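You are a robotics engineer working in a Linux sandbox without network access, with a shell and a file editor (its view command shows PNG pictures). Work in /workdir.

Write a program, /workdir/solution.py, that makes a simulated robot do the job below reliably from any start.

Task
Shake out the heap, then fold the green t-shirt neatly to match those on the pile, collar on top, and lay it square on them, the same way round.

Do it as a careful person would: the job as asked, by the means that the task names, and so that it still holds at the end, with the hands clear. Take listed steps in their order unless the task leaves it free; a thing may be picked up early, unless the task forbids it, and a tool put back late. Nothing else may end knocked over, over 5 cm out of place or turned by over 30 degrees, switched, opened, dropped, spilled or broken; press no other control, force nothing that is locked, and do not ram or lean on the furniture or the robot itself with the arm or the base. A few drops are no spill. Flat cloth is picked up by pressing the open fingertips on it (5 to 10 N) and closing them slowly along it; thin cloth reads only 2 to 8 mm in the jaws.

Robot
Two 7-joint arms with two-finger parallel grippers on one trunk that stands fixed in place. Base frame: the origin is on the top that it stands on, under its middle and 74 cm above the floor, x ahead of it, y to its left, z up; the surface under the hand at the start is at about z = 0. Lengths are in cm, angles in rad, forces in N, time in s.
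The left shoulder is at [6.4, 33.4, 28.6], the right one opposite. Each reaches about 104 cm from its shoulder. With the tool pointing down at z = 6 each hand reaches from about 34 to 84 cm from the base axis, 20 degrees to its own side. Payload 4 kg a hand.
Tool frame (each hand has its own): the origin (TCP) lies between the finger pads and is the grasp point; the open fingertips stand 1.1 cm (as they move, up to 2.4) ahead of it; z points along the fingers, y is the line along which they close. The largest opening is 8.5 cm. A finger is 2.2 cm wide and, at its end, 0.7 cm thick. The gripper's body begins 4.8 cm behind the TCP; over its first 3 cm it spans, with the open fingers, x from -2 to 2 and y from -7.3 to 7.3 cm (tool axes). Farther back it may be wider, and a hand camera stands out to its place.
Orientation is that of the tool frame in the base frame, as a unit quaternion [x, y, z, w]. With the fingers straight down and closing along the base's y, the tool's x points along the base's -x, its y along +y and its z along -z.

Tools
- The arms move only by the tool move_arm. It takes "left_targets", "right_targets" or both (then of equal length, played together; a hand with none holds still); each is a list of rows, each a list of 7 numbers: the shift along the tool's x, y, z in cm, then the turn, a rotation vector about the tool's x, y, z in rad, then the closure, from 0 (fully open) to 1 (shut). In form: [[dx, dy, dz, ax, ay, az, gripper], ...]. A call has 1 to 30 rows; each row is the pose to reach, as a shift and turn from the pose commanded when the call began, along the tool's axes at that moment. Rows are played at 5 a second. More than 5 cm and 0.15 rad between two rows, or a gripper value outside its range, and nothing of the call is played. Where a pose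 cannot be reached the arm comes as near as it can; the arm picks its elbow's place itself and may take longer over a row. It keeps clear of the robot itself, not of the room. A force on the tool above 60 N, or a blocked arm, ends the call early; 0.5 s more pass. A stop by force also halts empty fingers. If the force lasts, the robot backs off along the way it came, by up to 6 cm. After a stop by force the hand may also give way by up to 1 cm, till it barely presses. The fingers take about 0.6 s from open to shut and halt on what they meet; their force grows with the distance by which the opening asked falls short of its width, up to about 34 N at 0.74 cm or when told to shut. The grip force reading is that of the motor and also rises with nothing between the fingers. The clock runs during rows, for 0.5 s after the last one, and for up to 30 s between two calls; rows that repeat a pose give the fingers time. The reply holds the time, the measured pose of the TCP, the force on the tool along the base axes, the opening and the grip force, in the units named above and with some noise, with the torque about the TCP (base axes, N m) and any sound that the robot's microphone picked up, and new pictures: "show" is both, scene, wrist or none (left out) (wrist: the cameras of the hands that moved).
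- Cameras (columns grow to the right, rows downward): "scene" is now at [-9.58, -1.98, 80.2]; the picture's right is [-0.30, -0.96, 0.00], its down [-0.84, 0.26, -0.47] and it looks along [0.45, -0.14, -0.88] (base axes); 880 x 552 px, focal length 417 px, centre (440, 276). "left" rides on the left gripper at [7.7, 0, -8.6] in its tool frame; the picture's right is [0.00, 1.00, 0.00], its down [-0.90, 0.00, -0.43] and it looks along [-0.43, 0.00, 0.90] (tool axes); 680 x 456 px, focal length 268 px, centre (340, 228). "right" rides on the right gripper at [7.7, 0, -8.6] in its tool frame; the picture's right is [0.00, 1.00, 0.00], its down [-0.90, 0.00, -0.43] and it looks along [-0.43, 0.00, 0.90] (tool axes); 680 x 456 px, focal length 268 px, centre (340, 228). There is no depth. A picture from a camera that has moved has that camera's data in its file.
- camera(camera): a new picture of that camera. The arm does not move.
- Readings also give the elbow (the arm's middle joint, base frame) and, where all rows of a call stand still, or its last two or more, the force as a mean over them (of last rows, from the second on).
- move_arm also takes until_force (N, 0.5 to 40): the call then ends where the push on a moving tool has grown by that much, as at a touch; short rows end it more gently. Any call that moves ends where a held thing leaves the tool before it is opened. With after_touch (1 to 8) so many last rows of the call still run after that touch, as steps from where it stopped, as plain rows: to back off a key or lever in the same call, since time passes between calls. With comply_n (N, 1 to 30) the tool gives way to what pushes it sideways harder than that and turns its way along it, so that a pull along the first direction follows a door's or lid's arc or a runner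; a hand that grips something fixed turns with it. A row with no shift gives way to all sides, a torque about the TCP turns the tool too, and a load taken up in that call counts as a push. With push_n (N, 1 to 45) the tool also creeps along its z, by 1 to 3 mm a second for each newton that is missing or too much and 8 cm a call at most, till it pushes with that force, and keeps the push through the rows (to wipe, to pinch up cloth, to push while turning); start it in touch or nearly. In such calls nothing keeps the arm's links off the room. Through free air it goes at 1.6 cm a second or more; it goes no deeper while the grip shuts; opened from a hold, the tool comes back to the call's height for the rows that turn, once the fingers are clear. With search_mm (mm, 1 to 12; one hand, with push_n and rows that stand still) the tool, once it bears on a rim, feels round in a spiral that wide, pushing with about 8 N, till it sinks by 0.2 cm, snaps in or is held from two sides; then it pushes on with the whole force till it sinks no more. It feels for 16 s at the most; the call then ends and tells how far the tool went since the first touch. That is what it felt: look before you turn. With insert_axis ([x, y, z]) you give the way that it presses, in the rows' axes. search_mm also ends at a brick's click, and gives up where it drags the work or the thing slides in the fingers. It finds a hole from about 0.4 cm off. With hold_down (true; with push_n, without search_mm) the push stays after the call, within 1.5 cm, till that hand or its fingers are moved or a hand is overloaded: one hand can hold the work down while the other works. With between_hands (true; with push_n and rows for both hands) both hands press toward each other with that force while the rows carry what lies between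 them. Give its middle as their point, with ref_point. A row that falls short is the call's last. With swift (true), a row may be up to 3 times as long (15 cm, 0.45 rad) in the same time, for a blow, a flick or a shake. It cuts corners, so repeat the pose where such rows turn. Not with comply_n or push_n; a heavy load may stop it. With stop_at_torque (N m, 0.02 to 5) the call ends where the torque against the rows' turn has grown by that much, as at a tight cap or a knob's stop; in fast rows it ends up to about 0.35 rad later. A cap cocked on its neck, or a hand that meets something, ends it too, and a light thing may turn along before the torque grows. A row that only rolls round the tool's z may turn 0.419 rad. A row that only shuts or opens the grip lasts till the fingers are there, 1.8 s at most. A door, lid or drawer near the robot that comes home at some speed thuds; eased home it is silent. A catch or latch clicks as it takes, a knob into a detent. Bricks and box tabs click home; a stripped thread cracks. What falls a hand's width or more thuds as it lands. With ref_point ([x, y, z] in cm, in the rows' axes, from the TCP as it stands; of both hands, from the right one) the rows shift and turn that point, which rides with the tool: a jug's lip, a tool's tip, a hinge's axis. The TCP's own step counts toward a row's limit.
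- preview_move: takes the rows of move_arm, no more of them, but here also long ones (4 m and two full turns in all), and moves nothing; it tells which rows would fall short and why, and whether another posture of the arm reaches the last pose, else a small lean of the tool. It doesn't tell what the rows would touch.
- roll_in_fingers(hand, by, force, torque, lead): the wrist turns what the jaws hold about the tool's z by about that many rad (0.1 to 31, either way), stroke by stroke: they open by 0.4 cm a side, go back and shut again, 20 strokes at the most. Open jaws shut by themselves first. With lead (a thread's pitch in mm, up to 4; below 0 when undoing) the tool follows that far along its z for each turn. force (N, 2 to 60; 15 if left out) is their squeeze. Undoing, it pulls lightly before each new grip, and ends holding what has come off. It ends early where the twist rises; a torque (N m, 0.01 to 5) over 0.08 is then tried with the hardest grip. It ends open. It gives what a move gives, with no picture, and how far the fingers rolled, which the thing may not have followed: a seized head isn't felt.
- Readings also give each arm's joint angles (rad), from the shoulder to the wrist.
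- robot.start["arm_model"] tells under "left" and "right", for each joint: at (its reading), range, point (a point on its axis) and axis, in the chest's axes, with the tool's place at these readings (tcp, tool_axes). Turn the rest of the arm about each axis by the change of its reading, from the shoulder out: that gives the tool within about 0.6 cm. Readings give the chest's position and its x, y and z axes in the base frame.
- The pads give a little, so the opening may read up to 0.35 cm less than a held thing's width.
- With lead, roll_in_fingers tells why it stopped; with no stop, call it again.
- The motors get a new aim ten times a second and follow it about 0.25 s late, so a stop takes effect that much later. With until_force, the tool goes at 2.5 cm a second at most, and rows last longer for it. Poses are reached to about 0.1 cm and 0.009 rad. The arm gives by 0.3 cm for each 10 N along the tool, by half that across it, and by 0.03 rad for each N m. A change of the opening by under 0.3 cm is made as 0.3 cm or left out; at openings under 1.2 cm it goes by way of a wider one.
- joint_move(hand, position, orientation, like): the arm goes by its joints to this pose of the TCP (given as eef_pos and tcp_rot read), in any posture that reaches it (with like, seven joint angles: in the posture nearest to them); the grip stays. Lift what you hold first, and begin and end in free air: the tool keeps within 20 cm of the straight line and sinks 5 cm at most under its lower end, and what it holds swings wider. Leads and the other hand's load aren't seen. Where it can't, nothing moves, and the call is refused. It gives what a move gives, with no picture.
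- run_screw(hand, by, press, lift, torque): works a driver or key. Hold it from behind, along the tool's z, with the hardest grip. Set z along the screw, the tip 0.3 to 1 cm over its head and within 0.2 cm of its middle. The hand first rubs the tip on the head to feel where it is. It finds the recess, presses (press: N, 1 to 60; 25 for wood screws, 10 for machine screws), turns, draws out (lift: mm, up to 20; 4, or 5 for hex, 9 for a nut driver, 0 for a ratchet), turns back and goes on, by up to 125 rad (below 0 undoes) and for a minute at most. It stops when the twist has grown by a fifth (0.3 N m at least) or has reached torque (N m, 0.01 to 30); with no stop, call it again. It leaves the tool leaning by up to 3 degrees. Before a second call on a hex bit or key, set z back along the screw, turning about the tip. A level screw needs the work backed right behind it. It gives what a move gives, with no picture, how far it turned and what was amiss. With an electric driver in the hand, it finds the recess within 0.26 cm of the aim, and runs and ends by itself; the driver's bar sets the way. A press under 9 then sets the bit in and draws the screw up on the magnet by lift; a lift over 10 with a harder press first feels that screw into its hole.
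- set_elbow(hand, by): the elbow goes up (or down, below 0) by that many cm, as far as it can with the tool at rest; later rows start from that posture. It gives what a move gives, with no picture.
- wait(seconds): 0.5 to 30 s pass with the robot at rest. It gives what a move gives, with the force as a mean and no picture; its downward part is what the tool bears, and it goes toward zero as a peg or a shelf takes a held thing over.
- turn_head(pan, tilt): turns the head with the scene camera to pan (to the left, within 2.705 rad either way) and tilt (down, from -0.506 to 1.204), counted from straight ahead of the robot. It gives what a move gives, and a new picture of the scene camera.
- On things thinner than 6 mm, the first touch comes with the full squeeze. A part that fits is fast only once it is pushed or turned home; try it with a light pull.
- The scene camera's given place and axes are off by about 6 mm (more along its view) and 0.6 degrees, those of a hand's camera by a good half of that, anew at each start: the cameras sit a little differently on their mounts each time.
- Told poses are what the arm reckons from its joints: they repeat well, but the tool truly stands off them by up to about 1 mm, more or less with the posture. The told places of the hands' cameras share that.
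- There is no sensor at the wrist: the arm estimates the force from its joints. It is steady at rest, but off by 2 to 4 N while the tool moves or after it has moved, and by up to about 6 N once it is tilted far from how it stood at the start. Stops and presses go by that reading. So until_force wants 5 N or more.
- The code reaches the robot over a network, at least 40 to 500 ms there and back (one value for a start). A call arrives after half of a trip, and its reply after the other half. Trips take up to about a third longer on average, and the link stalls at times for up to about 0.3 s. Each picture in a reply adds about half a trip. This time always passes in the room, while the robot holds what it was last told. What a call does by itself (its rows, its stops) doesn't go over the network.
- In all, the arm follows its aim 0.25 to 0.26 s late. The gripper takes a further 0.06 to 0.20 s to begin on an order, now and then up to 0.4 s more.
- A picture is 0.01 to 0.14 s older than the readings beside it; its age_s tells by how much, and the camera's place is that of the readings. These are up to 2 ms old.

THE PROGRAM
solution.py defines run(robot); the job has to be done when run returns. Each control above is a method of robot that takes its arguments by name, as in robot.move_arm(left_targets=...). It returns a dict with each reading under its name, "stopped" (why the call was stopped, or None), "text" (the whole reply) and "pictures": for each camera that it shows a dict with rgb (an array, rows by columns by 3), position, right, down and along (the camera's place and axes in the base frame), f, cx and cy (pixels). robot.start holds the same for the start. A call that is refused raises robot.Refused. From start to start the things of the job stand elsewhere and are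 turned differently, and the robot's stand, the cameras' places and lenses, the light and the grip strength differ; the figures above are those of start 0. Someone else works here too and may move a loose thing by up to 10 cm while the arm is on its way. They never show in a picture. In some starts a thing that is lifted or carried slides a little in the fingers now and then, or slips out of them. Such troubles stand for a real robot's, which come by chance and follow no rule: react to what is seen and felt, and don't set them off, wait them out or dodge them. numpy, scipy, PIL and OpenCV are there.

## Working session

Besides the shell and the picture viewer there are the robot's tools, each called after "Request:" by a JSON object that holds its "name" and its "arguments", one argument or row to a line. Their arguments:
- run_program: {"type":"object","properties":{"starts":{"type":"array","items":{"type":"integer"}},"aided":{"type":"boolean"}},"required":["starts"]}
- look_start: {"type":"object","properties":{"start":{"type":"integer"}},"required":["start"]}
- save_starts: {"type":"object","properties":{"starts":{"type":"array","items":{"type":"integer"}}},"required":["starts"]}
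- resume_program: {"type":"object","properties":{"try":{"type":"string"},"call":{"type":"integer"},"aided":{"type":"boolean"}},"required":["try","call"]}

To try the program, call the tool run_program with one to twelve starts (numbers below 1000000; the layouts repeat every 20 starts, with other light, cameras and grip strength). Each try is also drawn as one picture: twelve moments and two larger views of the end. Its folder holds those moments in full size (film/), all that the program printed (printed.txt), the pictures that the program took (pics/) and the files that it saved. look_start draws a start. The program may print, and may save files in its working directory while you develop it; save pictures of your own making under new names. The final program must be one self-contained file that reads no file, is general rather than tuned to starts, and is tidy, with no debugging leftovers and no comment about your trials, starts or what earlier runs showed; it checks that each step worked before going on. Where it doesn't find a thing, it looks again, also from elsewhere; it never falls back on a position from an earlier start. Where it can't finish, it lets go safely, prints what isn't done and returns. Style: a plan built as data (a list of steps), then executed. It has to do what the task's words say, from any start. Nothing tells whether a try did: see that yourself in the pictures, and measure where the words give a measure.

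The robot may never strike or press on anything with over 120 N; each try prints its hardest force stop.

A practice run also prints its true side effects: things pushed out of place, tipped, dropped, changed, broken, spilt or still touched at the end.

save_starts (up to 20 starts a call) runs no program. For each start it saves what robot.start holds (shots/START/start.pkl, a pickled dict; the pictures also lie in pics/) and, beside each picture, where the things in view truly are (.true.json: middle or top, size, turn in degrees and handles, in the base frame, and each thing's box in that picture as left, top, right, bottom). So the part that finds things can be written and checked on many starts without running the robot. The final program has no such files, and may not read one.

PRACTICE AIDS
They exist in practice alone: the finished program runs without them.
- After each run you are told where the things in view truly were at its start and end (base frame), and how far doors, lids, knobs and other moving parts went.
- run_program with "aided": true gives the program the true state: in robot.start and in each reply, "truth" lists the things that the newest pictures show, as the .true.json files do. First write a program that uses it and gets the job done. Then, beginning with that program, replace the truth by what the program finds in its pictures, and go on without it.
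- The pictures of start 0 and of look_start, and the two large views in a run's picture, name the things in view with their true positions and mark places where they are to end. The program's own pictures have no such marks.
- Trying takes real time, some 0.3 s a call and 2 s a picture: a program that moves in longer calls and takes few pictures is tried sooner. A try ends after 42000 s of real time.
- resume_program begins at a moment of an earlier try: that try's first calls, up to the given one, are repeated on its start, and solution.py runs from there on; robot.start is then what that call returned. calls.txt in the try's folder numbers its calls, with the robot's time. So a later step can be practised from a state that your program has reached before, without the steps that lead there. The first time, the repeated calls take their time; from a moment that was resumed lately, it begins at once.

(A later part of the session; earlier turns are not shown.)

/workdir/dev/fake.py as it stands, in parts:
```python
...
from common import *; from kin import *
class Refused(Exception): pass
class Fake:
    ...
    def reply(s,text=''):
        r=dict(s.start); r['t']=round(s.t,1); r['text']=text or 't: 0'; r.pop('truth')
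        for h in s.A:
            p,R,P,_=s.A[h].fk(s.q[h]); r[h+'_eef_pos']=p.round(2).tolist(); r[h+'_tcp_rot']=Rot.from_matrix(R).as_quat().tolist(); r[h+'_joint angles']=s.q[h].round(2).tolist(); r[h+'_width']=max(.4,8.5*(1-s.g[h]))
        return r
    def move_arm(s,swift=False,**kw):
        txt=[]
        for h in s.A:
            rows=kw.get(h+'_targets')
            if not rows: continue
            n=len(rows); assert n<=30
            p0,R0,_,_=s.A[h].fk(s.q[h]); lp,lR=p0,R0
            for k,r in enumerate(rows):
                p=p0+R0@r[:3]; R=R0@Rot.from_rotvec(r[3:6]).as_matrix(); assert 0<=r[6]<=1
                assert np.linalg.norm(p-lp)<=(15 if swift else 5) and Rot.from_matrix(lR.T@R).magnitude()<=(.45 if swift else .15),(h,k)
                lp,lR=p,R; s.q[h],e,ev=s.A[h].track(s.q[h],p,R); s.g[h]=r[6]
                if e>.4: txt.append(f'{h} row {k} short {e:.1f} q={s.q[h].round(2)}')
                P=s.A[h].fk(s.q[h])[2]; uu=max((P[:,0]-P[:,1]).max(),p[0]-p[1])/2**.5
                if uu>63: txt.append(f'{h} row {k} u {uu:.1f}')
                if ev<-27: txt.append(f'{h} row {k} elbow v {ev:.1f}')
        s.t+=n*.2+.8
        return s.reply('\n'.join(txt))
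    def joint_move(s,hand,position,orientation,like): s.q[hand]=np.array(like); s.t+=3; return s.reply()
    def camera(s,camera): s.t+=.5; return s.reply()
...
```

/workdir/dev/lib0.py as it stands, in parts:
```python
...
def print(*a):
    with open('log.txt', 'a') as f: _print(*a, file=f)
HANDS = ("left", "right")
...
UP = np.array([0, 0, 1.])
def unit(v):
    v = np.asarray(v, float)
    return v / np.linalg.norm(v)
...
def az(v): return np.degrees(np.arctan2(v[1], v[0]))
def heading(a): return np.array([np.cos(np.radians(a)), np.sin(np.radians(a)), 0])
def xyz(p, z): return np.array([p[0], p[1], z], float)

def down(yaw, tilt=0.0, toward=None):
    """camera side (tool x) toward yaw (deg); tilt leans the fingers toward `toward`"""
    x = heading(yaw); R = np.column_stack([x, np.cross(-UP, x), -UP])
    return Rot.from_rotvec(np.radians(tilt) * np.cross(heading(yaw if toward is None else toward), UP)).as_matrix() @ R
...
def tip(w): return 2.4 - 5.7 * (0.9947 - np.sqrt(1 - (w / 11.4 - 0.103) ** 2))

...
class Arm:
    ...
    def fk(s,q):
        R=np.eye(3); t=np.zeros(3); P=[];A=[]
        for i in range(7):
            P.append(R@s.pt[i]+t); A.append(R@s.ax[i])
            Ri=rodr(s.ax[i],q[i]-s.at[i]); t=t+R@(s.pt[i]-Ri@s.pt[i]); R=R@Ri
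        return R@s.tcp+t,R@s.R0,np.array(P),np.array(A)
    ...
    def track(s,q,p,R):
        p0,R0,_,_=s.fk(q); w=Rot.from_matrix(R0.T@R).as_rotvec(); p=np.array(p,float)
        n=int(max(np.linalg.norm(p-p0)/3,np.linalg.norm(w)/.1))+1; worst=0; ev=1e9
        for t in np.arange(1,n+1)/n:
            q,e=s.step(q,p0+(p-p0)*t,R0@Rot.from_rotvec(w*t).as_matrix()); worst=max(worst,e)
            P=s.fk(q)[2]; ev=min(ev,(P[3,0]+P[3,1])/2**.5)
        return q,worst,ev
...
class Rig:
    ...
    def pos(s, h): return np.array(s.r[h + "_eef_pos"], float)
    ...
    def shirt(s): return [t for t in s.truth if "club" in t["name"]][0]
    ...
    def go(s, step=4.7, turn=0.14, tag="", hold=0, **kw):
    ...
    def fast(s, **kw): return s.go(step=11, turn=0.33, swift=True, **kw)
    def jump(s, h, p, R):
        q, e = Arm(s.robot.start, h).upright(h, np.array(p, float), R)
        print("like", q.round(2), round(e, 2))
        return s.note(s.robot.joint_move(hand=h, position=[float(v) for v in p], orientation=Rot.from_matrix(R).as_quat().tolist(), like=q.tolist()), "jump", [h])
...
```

View /workdir/pics/v.png

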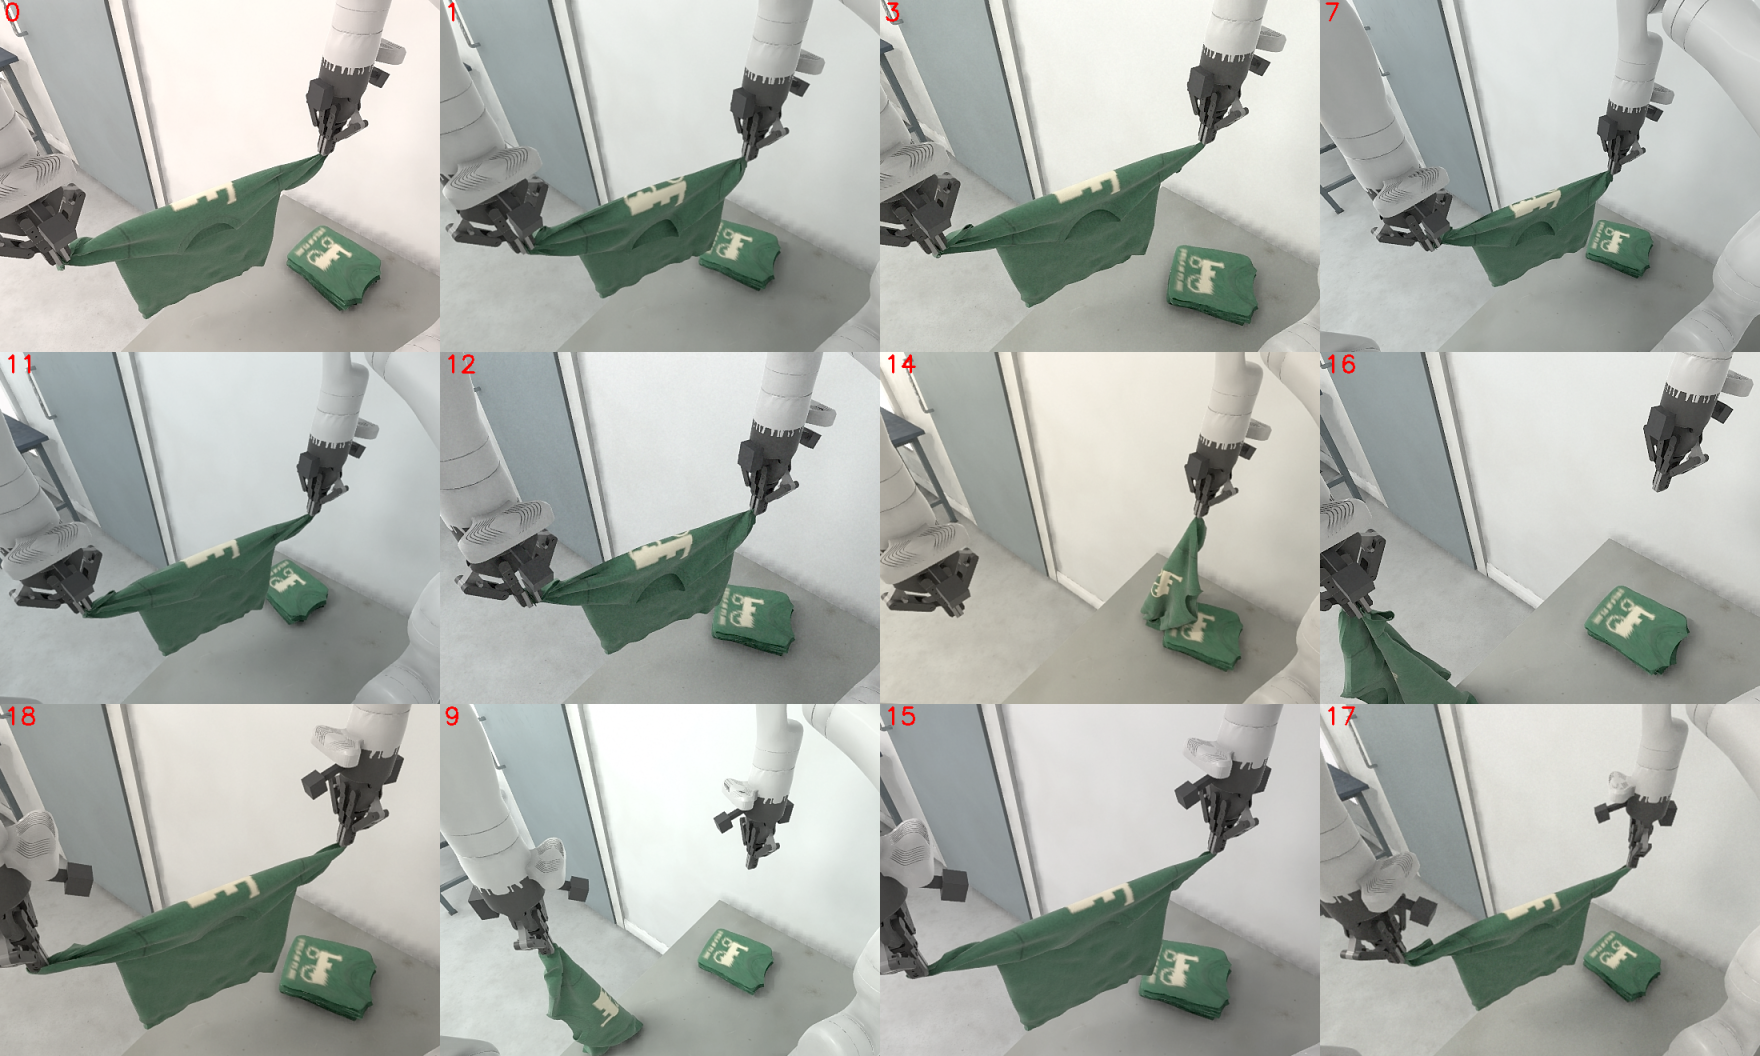

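View /workdir/pics/w.png

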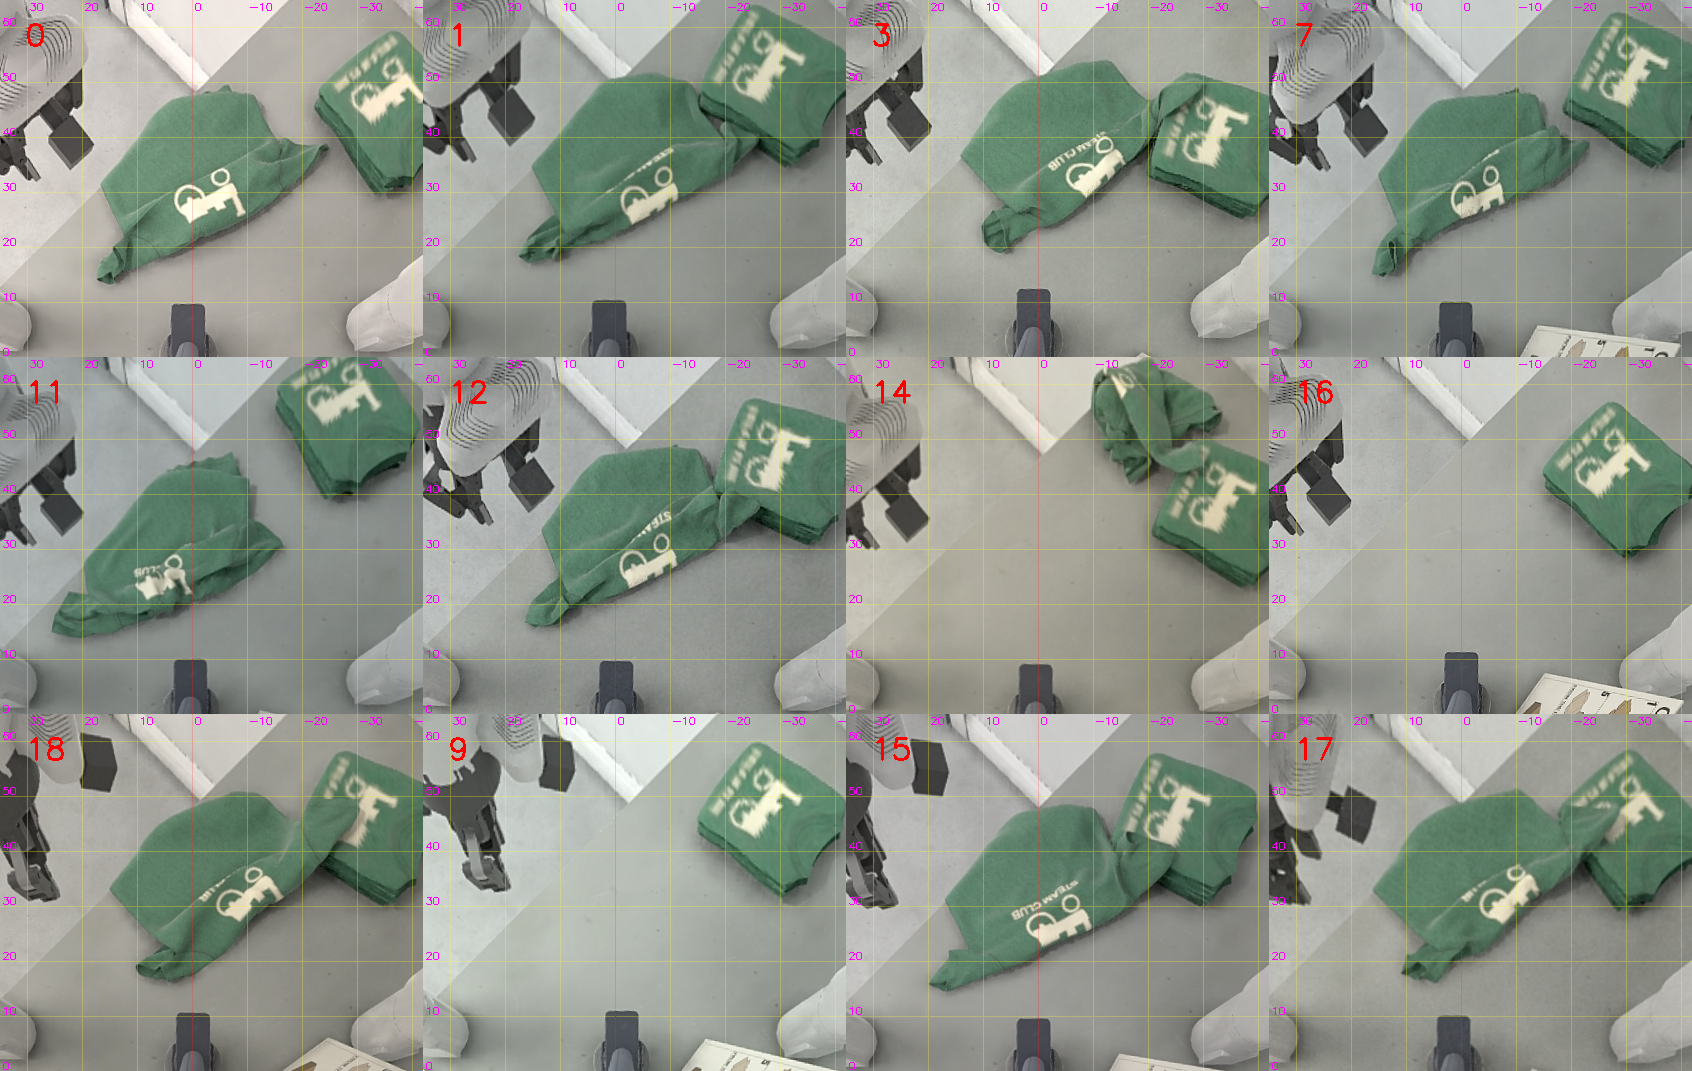

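```bash
cd /workdir/dev; python3 - <<'E'
s=open('fake.py').read()
s=s.replace("class Refused",'''def segd(a,b,c,d):
    A=a+np.linspace(0,1,12)[:,None]*(b-a); B=c+np.linspace(0,1,12)[:,None]*(d-c)
    return np.linalg.norm(A[:,None]-B[None],axis=-1).min()
def caps(A,q):
    p,R,P,_=A.fk(q); x,y,z=R.T
    return {'base':(P[0]*[1,1,0],P[1],4.7),'upper':(P[1],P[3],4.7),'fore':(P[3],P[5],4.2),'wrist':(P[5],p-8*z,4.0),'fing':(p-5*z,p+1.5*z,1.6),'link':(p-5.5*z-4.3*y,p-5.5*z+4.3*y,2),'cam':(p-9.5*z,p-9.5*z+7.7*x,2.6),'vis':(p-18*z+5*x-3*y,p-18*z+5*x+3*y,2.2)}
MAST={'foot':(np.zeros(3),np.array([0,0,6.]),5.5),'brk':(np.array([-7,0,11.]),np.array([4,0,11.]),3),'pole':(np.array([0,0,12.]),np.array([-14,0,78.]),2.2),'head':(np.array([-14,-4,80.]),np.array([-14,4,80.]),5)}
def gaps(f):
    C={h:caps(f.A[h],f.q[h]) for h in f.A}; out=[]
    for a,(p,q,r) in C['left'].items():
        for b,(c,d,e) in C['right'].items(): out.append((segd(p,q,c,d)-r-e,f'L{a}-R{b}'))
    for h in C:
        for a,(p,q,r) in C[h].items():
            if a!='base':
                for b,(c,d,e) in MAST.items(): out.append((segd(p,q,c,d)-r-e,f'{h}{a}-{b}'))
                out.append((71.5-max(p[0]-p[1],q[0]-q[1])/2**.5-r-1,f'{h}{a}-endwall')); out.append((min(p[0]+p[1],q[0]+q[1])/2**.5+36-r-1,f'{h}{a}-backwall'))
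            if a in('wrist','link','cam','vis'):
                for b in('base','upper'): c,d,e=C[h][b]; out.append((segd(p,q,c,d)-r-e,f'{h}{a}-own{b}'))
    return min(out)
class Refused''')
a=s.index("    def move_arm"); b=s.index("    def joint_move")
s=s[:a]+'''    def move_arm(s,swift=False,**kw):
        txt=[]; H=[h for h in s.A if kw.get(h+'_targets')]; n=len(kw[H[0]+'_targets']); assert n<=30
        Z={h:s.A[h].fk(s.q[h])[:2] for h in H}; L=dict(Z); worst=(9,''); short=(0,'')
        for k in range(n):
            for h in H:
                r=kw[h+'_targets'][k]; p0,R0=Z[h]; lp,lR=L[h]
                p=p0+R0@r[:3]; R=R0@Rot.from_rotvec(r[3:6]).as_matrix(); assert 0<=r[6]<=1
                assert np.linalg.norm(p-lp)<=(15 if swift else 5) and Rot.from_matrix(lR.T@R).magnitude()<=(.45 if swift else .15),(h,k)
                L[h]=p,R; s.q[h],e,ev=s.A[h].track(s.q[h],p,R); s.g[h]=r[6]
                if e>.4: short=max(short,(e,f'{h} row {k}/{n} short {e:.1f} p={p.round()} q={s.q[h].round(2)}'))
            d,nm=gaps(s); worst=min(worst,(d,f'row {k}/{n} gap {d:.1f} {nm}'))
        if short[0]: txt.append('@'+short[1])
        if worst[0]<2: txt.append(worst[1])
        s.t+=n*.2+.8
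        return s.reply('\\n'.join(txt))
'''+s[b:]
open('fake.py','w').write(s)
E
cat > p4.py <<'E'
U, V = heading(-45), heading(45)
S = {"left": 1, "right": -1}
def uv(u, v, z=0.): return u * U + v * V + z * UP
def at_tip(p, R, w=0): return np.array(p, float) - R[:, 2] * tip(w)
def pinch(g, P, R, w, dz, tag):
    Q = {h: at_tip(xyz(P[h], dz + 1.1 * abs(R[h][2, 0])), R[h], w) for h in P}
    g.go(**{h: [(Q[h] + 9 * UP, R[h], 1 - w / 8.5), (Q[h] + 1.2 * UP,), (Q[h], None, None, 1)] for h in P}, tag=tag + " down", show="wrist")
    return g.go(**{h: (None, None, 1) for h in P}, tag=tag + " shut", show="wrist")
def run(robot):
    g = Rig(robot); dry = hasattr(robot, "A")
    t = g.shirt(); c = np.array(t["centre"])
    key = int(robot.start["pictures"]["scene"]["f"] * 10) % 12
    pile = max((q for q in g.truth if "folded" in q["name"]), key=lambda q: q["centre"][2])
    reach = (22, 24, 26)[key % 3]; w4 = (3, 5)[key % 2]
    print("variant", key, reach, w4)
    a0 = az(np.array(t["neck"]) - c)
    inward = {"left": heading(a0 + 146), "right": heading(a0 - 30)}
    P = {"left": np.array(t["own_corners"][2]) - 0.2 * inward["left"] + 1.2 * heading(a0 + 58), "right": np.array(t["own_corners"][3]) - 0.8 * inward["right"]}
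    R = {h: down(az(-inward[h]), 8, az(inward[h])) for h in HANDS}
    g.jump("left", xyz(P["left"], 24), R["left"]); g.jump("right", xyz(P["right"], 24), R["right"])
    pinch(g, P, R, 3.2, -0.1, "G1")
    e = heading(115); mid = np.array([31., 1, 40])
    Rr = {"left": down(200), "right": down(-50)}
    g.go(**{h: [(xyz(P[h], 15),), (mid + e * S[h] * 23, Rr[h])] for h in HANDS}, tag="lift", show="scene")
    g.fast(**{h: [(mid + e * S[h] * 23 + UP * d,) for d in (-6, -6, 4, 4, -6, -6, 2)] for h in HANDS}, tag="shake")
    b = heading(205); hem = np.array([32., 1, 0])
    g.go(**{h: [(hem + b * d + UP * z + e * S[h] * half,) for d, z, half in ((-2, 35, 23), (2, 28, 23), (13, 17, 20), (16, 11, 17))] for h in HANDS}, tag="lay1")
    g.go(**{h: [(g.pos(h) + UP * 0.6, None, 0.55, 1), (g.pos(h) + UP * 1.5, None, None, 2), (xyz(g.pos(h) + e * S[h] * 3, 26),)] for h in HANDS}, tag="release", show="both")
    t = g.shirt(); h0, h1 = (np.array(t["own_corners"][k]) for k in (0, 1))
    if dry: h0, h1 = hem - e * 15, hem + e * 15
    e = unit(xyz(h1 - h0, 0)); m = (h0 + h1) / 2
    P = {h: m + e * S[h] * 9.0 for h in HANDS}
    R = {h: down(az(e) - 90) for h in HANDS}
    g.fast(**{h: (xyz(P[h], 20), R[h], 0.6) for h in HANDS}, show="wrist")
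    pinch(g, P, R, 3.2, 0.0, "G2")
    e = heading(92); f = heading(2); top = np.array([11., 0, 0])
    R = {h: down(2) for h in HANDS}
    g.go(**{h: [(xyz(P[h] - 4 * f, 18),), (top + 12 * f + e * S[h] * 8.8 + 45 * UP, R[h])] for h in HANDS}, tag="lift2")
    g.fast(**{h: [(top + 12 * f + e * S[h] * 8.8 + UP * z,) for z in (49, 49, 42, 42, 49, 49, 46)] for h in HANDS}, tag="shake", show="scene")
    g.go(**{h: [(top + d * f + e * S[h] * 8.8 + UP * z,) for d, z in ((4, 46), (5, 41), (15, 28), (39, 5))] for h in HANDS}, tag="lay2", show="both")
    g.go(left=[(g.pos("left") + UP * 0.6, None, 0.55, 1), (g.pos("left") + UP * 1.5, None, None, 2), ([40, 14, 22], down(-20)), ([22, 6, 24], down(-60))], tag="release", show="both")
    t = g.shirt(); neck = np.array(t["neck"]) if not dry else top + 3 * f
    P = {"left": neck - e * 9.0 + f * 1.0}
    span = np.linalg.norm((g.pos("right") - P["left"])[:2]); print("span", span)
    pinch(g, P, {"left": down(2)}, 3.2, 0.0, "G3")
    span = float(np.clip(span, 34, 39))
    u0, v0 = -4, 11
    def line(m, h): return {"left": uv(u0, v0 + m, h + 2.4), "right": uv(u0 + span, v0 + m, h + 2.4)}
    R = {"left": down(-45, 12, 135), "right": down(-45)}
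    g.go(left=[(xyz(P["left"], 15),), (line(5, 37)["left"], R["left"])], right=[(xyz(g.pos("right"), 15),), (line(5, 37)["right"], R["right"])], tag="lift3", hold=2, show="both")
    g.go(**{h: [(line(m, z)[h],) for m, z in ((reach, 17),)] for h in HANDS}, step=3, tag="layA", show="both")
    g.go(**{h: [(line(m, z)[h],) for m, z in ((16, 18), (7, 10), (0, 1))] for h in HANDS}, step=3, tag="layB", show="both")
    g.go(**{h: [(g.pos(h) + UP * 0.4, None, 0.6, 1), (g.pos(h) + UP * 1.2, None, None, 2), (xyz(g.pos(h), 14),), ({"left": [25, 22, 30], "right": [36, -22, 30]}[h], down(45))] for h in HANDS}, tag="release", show="both")
    P = {"left": uv(u0 + 18.5, v0 + 16.5), "right": uv(u0 + 18.5, v0 + 2)}
    R = {"left": down(45, 15, 225), "right": down(45, 12, 45)}
    pinch(g, P, R, w4, 0.15, "G4")
    d = heading(pile["yaw"] - 90); e = heading(pile["yaw"]); pc = xyz(pile["centre"], 6.3)
    Rp = {"left": down(az(e), 35, az(e) - 20 + 180), "right": down(az(e))}
    def over(s_, h): return {k: at_tip(pc + d * s_ + e * S[k] * 7.2 + UP * h, Rp[k]) for k in HANDS}
    Rm = {"left": down(90, 20, 270), "right": down(90, 8, 90)}
    g.go(**{h: [(xyz(g.pos(h), 30),), (at_tip(np.array([34, -12 + S[h] * 7.2, 32]), Rm[h]), Rm[h]), (over(-9, 24)[h], Rp[h])] for h in HANDS}, tag="carry", hold=2, show="both")
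    g.go(**{h: [(over(s_, z)[h],) for s_, z in ((-9, 21), (-4, 14), (10.5, 2.5))] for h in HANDS}, step=3, tag="place", show="both")
    g.go(**{h: [(g.pos(h) + UP * 0.4, None, 0.6, 1), (g.pos(h) + UP * 1.2, None, None, 2), (xyz(g.pos(h), 18),), ({"left": [32, 5, 30], "right": xyz(pc + 6 * heading(0), 32)}[h], down(0))] for h in HANDS}, tag="release", show="both")
E
cat lib0.py p4.py > ../solution.py; python3 fake.py 0 7 14 11 3 18| cut -c1-200 | grep -E "^\[|!|Error|assert|=====" | grep -B1 -E "!|Error|assert|=====" | grep -v "^--"
```

```text
===== 0
[layB] t=50.6 real=1 stop=None 
    ! row 11/12 gap 0.3 leftlink-foot
[release] t=54.8 real=1 stop=None 
    ! row 0/17 gap 0.5 leftlink-foot
[carry] t=65.4 real=1 stop=None 
    ! row 29/30 gap 1.7 Lcam-Rcam
[carry] t=71.2 real=2 stop=None 
    ! row 2/25 gap 0.3 Lcam-Rcam
[release] t=83.0 real=2 stop=None 
===== 7
[layB] t=50.6 real=1 stop=None 
    ! row 11/12 gap 0.3 leftlink-foot
[release] t=54.8 real=1 stop=None 
    ! row 0/17 gap 0.5 leftlink-foot
[carry] t=65.4 real=1 stop=None 
    ! row 29/30 gap -0.7 Lcam-Rcam
[carry] t=70.6 real=2 stop=None 
    ! @right row 19/22 short 0.4 p=[ 48. -44.  33.] q=[ 0.15  0.32  0.56  1.45 -0.17  1.42  3.05]
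    ! row 0/22 gap -1.1 Lcam-Rcam
[place] t=73.8 real=2 stop=None 
    ! row 0/12 gap 1.5 rightfore-endwall
[release] t=81.8 real=2 stop=None 
===== 14
[layB] t=50.6 real=1 stop=None 
    ! row 11/12 gap 0.3 leftlink-foot
[release] t=54.8 real=1 stop=None 
    ! row 0/17 gap 0.4 leftlink-foot
[carry] t=65.4 real=1 stop=None 
    ! row 29/30 gap -0.9 Lcam-Rcam
[carry] t=70.6 real=1 stop=None 
    ! @right row 19/22 short 2.7 p=[ 38. -45.  33.] q=[ 0.38  0.09  0.82  1.72 -0.07  1.35  3.05]
    ! row 19/22 gap -2.3 Lvis-Rupper
[place] t=73.8 real=2 stop=None 
    ! @right row 1/12 short 0.5 p=[ 38. -45.  30.] q=[ 0.22  0.11  0.65  1.8  -0.07  1.26  3.05]
    ! row 0/12 gap -2.3 Lvis-Rupper
[release] t=81.8 real=2 stop=None 
===== 11
[layB] t=50.6 real=1 stop=None 
    ! row 11/12 gap 0.3 leftlink-foot
[release] t=54.8 real=1 stop=None 
    ! row 0/17 gap 0.4 leftlink-foot
[carry] t=71.4 real=2 stop=None 
    ! row 2/26 gap 0.7 Lcam-Rcam
[place] t=74.6 real=2 stop=None 
    ! row 11/12 gap 1.1 rightfore-endwall
[release] t=79.6 real=2 stop=None 
    ! @left row 20/21 short 44.1 p=[32.  5. 30.] q=[ 0.48  1.32 -2.48  1.15  1.16  2.04  3.05]
    ! row 4/21 gap 1.1 rightfore-endwall
===== 3
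[G1 down] t=8.0 real=0 stop=None 
    ! row 5/6 gap -0.7 leftcam-brk
[G1 shut] t=9.0 real=0 stop=None 
    ! row 0/1 gap -0.7 leftcam-brk
[lift] t=12.0 real=0 stop=None 
    ! row 0/11 gap 0.7 leftcam-brk
[layB] t=50.4 real=1 stop=None 
    ! row 11/12 gap 0.3 leftlink-foot
[release] t=54.6 real=1 stop=None 
    ! row 0/17 gap 0.5 leftlink-foot
[carry] t=65.2 real=1 stop=None 
    ! row 29/30 gap -1.6 Lcam-Rcam
[carry] t=70.2 real=1 stop=None 
    ! @right row 18/21 short 3.4 p=[ 38. -44.  33.] q=[ 0.24  0.06  0.6   1.74 -0.04  1.35  3.05]
    ! row 18/21 gap -3.7 Lvis-Rupper
[place] t=73.4 real=2 stop=None 
    ! row 0/12 gap -3.9 Lvis-Rupper
[release] t=81.2 real=2 stop=None 
===== 18
[layB] t=50.8 real=1 stop=None 
    ! row 12/13 gap 0.3 leftlink-foot
[release] t=55.0 real=1 stop=None 
    ! row 0/17 gap 0.4 leftlink-foot
[carry] t=65.6 real=1 stop=None 
    ! row 29/30 gap -0.9 Lcam-Rcam
[carry] t=70.8 real=1 stop=None 
    ! @right row 19/22 short 0.9 p=[ 43. -41.  33.] q=[ 0.41  0.21  0.79  1.61 -0.15  1.38  3.05]
    ! row 0/22 gap -1.3 Lcam-Rcam
```

```bash
cd /workdir; ls; ls dev runs | head -80; cat dev/lib0.py
```

```text
dev
pics
runs
shots
solution.py
start0
dev:
common.py
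fake.py
kin.py
lib0.py
p1.py
p2.py
p3.py
p4.py
t.py

runs:
002_start0
003_start1
003_start16
003_start7
004_start0
004_start1
004_start11
004_start12
004_start14
004_start15
004_start16
004_start17
004_start18
004_start3
004_start7
004_start9
import time
import numpy as np
import cv2
from scipy.spatial.transform import Rotation as Rot

_print = print
def print(*a):
    with open('log.txt', 'a') as f: _print(*a, file=f)
HANDS = ("left", "right")
BASE = {"left": np.array([6., 33.]), "right": np.array([6., -33.])}
UP = np.array([0, 0, 1.])

def unit(v):
    v = np.asarray(v, float)
    return v / np.linalg.norm(v)
def wrap(a): return (a + 180) % 360 - 180
def az(v): return np.degrees(np.arctan2(v[1], v[0]))
def heading(a): return np.array([np.cos(np.radians(a)), np.sin(np.radians(a)), 0])
def xyz(p, z): return np.array([p[0], p[1], z], float)

def down(yaw, tilt=0.0, toward=None):
    """camera side (tool x) toward yaw (deg); tilt leans the fingers toward `toward`"""
    x = heading(yaw); R = np.column_stack([x, np.cross(-UP, x), -UP])
    return Rot.from_rotvec(np.radians(tilt) * np.cross(heading(yaw if toward is None else toward), UP)).as_matrix() @ R
def split(R):
    z = R[:, 2]; axis = np.cross(-UP, z); n = np.linalg.norm(axis)
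    lean = axis / n * np.arctan2(n, -z[2]) if n > 1e-9 else np.zeros(3)
    return lean, az(Rot.from_rotvec(-lean).apply(R[:, 0]))
def blend(h, a, b, t):
    (p0, R0, g0), (p1, R1, g1) = a, b
    (l0, y0), (l1, y1) = split(R0), split(R1)
    a0, a1 = az(p0[:2] - BASE[h]), az(p1[:2] - BASE[h])
    turn = wrap(y1 - a1) - wrap(y0 - a0) + wrap(a1 - a0)
    if abs(wrap(turn)) < 20: turn = wrap(turn)
    return p0 + (p1 - p0) * t, Rot.from_rotvec(l0 + (l1 - l0) * t).as_matrix() @ down(y0 + turn * t), float(g0 + (g1 - g0) * t)
def jaw_yaw(h, p, line):
    """the yaw nearest to outward whose jaws close along that compass line"""
    out = az(np.array(p[:2]) - BASE[h])
    return min((line + 90, line - 90), key=lambda y: abs(wrap(y - out)))
def tip(w): return 2.4 - 5.7 * (0.9947 - np.sqrt(1 - (w / 11.4 - 0.103) ** 2))

def rodr(a,t):
    K=np.array([[0,-a[2],a[1]],[a[2],0,-a[0]],[-a[1],a[0],0]]); return np.eye(3)+np.sin(t)*K+(1-np.cos(t))*K@K
class Arm:
    def __init__(s,start,h):
        m=start['arm_model'][h]; c=np.array(start['chest position'])
        s.at=np.array(m['at']); s.rng=np.array(m['range']); s.pt=np.array(m['point'])+c; s.ax=np.array(m['axis']); s.ax/=np.linalg.norm(s.ax,axis=1)[:,None]
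        s.tcp=np.array(m['tcp'])+c; s.R0=Rot.from_matrix(np.array(m['tool_axes']).T).as_matrix()
    def fk(s,q):
        R=np.eye(3); t=np.zeros(3); P=[];A=[]
        for i in range(7):
            P.append(R@s.pt[i]+t); A.append(R@s.ax[i])
            Ri=rodr(s.ax[i],q[i]-s.at[i]); t=t+R@(s.pt[i]-Ri@s.pt[i]); R=R@Ri
        return R@s.tcp+t,R@s.R0,np.array(P),np.array(A)
    def step(s,q,p,R,it=12):
        q=np.array(q,float)
        for _ in range(it):
            p0,R0,P,A=s.fk(q)
            e=np.r_[(p-p0)/100,Rot.from_matrix(R@R0.T).as_rotvec()*.3]
            if np.abs(e).max()<1e-4: break
            J=np.vstack([np.cross(A,(p0-P)/100).T,A.T*.3])
            dq=J.T@np.linalg.solve(J@J.T+1e-4*np.eye(6),e)
            q=np.clip(q+dq*min(1,.3/np.abs(dq).max()),s.rng[:,0],s.rng[:,1])
        return q,np.linalg.norm(e)*100
    def track(s,q,p,R):
        p0,R0,_,_=s.fk(q); w=Rot.from_matrix(R0.T@R).as_rotvec(); p=np.array(p,float)
        n=int(max(np.linalg.norm(p-p0)/3,np.linalg.norm(w)/.1))+1; worst=0; ev=1e9
        for t in np.arange(1,n+1)/n:
            q,e=s.step(q,p0+(p-p0)*t,R0@Rot.from_rotvec(w*t).as_matrix()); worst=max(worst,e)
            P=s.fk(q)[2]; ev=min(ev,(P[3,0]+P[3,1])/2**.5)
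        return q,worst,ev
    def upright(s,h,p,R):
        sg=1 if h=='left' else -1
        wrist=np.array(p)-31*R[:,2]; a=az(wrist[:2]-BASE[h])
        q=np.array([-sg*np.radians(a),.5,0,1.5,0,1.1,0]); p0,R0,_,_=s.fk(q)
        q[6]=-sg*np.radians(wrap(split(R)[1]-split(R0)[1]))
        for _ in range(60):
            p0,R0,P,A=s.fk(q)
            e=np.r_[(p-p0)/100,Rot.from_matrix(R@R0.T).as_rotvec()*.3]
            if np.abs(e).max()<1e-4: break
            J=np.vstack([np.cross(A,(p0-P)/100).T,A.T*.3]); J[:,2]=0
            dq=J.T@np.linalg.solve(J@J.T+1e-4*np.eye(6),e)
            q=np.clip(q+dq*min(1,.3/np.abs(dq).max()),s.rng[:,0],s.rng[:,1])
        return q,np.linalg.norm(e)*100

class Rig:
    def __init__(s, robot):
        s.robot = robot; s.r = robot.start
        s.grip = {h: 0.0 if s.r[h + "_width"] > 8 else (1.0 if s.r[h + "_width"] < 1.5 else 1 - s.r[h + "_width"] / 8.5) for h in HANDS}
        s.t0 = time.time(); s.truth = s.r.get("truth")
    def pos(s, h): return np.array(s.r[h + "_eef_pos"], float)
    def rot(s, h): return Rot.from_quat(s.r[h + "_tcp_rot"]).as_matrix()
    def shirt(s): return [t for t in s.truth if "club" in t["name"]][0]
    def note(s, r, tag="", hands=()):
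        if "left_eef_pos" in r: s.r = r
        print(f"[{tag}] t={r.get('t')} real={time.time()-s.t0:.0f} stop={r.get('stopped')}", *[f"\n    {h} p={r[h+'_eef_pos']} F={r[h+'_force']} w={r[h+'_width']} g={r[h+'_grip_force']} q={r[h+'_joint angles']}" for h in hands if h+'_eef_pos' in r])
        for l in r["text"].split("\n"):
            if not l.startswith(("left_", "right_", "t:", "chest", "head", "left joints", "right joints")): print("    !", l)
        if r.get("truth") and any("club" in t["name"] for t in r["truth"]):
            s.truth = r["truth"]; t = s.shirt(); print("    T", t["centre"], t["own_corners"], t["neck"], t["lies_open"])
        return r
    def play(s, paths, tag="", **kw):
        n = len(next(iter(paths.values())))
        for k in range(0, n, 30):
            args = {}
            for h, path in paths.items():
                p0, R0 = s.pos(h), s.rot(h)
                args[h + "_targets"] = [[*map(float, R0.T @ (p - p0)), *map(float, Rot.from_matrix(R0.T @ R).as_rotvec()), float(g)] for p, R, g in path[k:k + 30]]
                s.grip[h] = path[k:k + 30][-1][2]
            r = s.note(s.robot.move_arm(**args, **kw), tag, paths)
            if r["stopped"]: break
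        return r
    def go(s, step=4.7, turn=0.14, tag="", hold=0, **kw):
        ways = {h: kw.pop(h) for h in HANDS if h in kw}
        ways = {h: (w if isinstance(w, list) else [w]) for h, w in ways.items()}
        cur = {h: (s.pos(h), s.rot(h), s.grip[h]) for h in ways}
        paths = {h: [] for h in ways}
        for k in range(len(next(iter(ways.values())))):
            nxt = {}; n = 1
            for h in ways:
                w = tuple(ways[h][k]) + (None,) * 3
                nxt[h] = tuple(c if v is None else np.asarray(v, float) for c, v in zip(cur[h], w))
                Rs = [blend(h, cur[h], nxt[h], t)[1] for t in np.linspace(0, 1, 9)]
                ang = 8 * max(Rot.from_matrix(a.T @ b).magnitude() for a, b in zip(Rs, Rs[1:]))
                n = max(n, int(np.ceil(max(np.linalg.norm(nxt[h][0] - cur[h][0]) / step, ang / turn))), w[3] or 1)
            for h in ways:
                paths[h] += [blend(h, cur[h], nxt[h], t) for t in np.arange(1, n + 1) / n]
            cur = nxt
        for h in ways: paths[h] += [paths[h][-1]] * hold
        return s.play(paths, tag, **kw)
    def fast(s, **kw): return s.go(step=11, turn=0.33, swift=True, **kw)
    def jump(s, h, p, R):
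        q, e = Arm(s.robot.start, h).upright(h, np.array(p, float), R)
        print("like", q.round(2), round(e, 2))
        return s.note(s.robot.joint_move(hand=h, position=[float(v) for v in p], orientation=Rot.from_matrix(R).as_quat().tolist(), like=q.tolist()), "jump", [h])
    def look(s, cam):
        return s.note(s.robot.camera(camera=cam), "cam")["pictures"][cam]
    def head(s, pan, tilt):
        return s.note(s.robot.turn_head(pan=pan, tilt=tilt), "head")["pictures"]["scene"]
```

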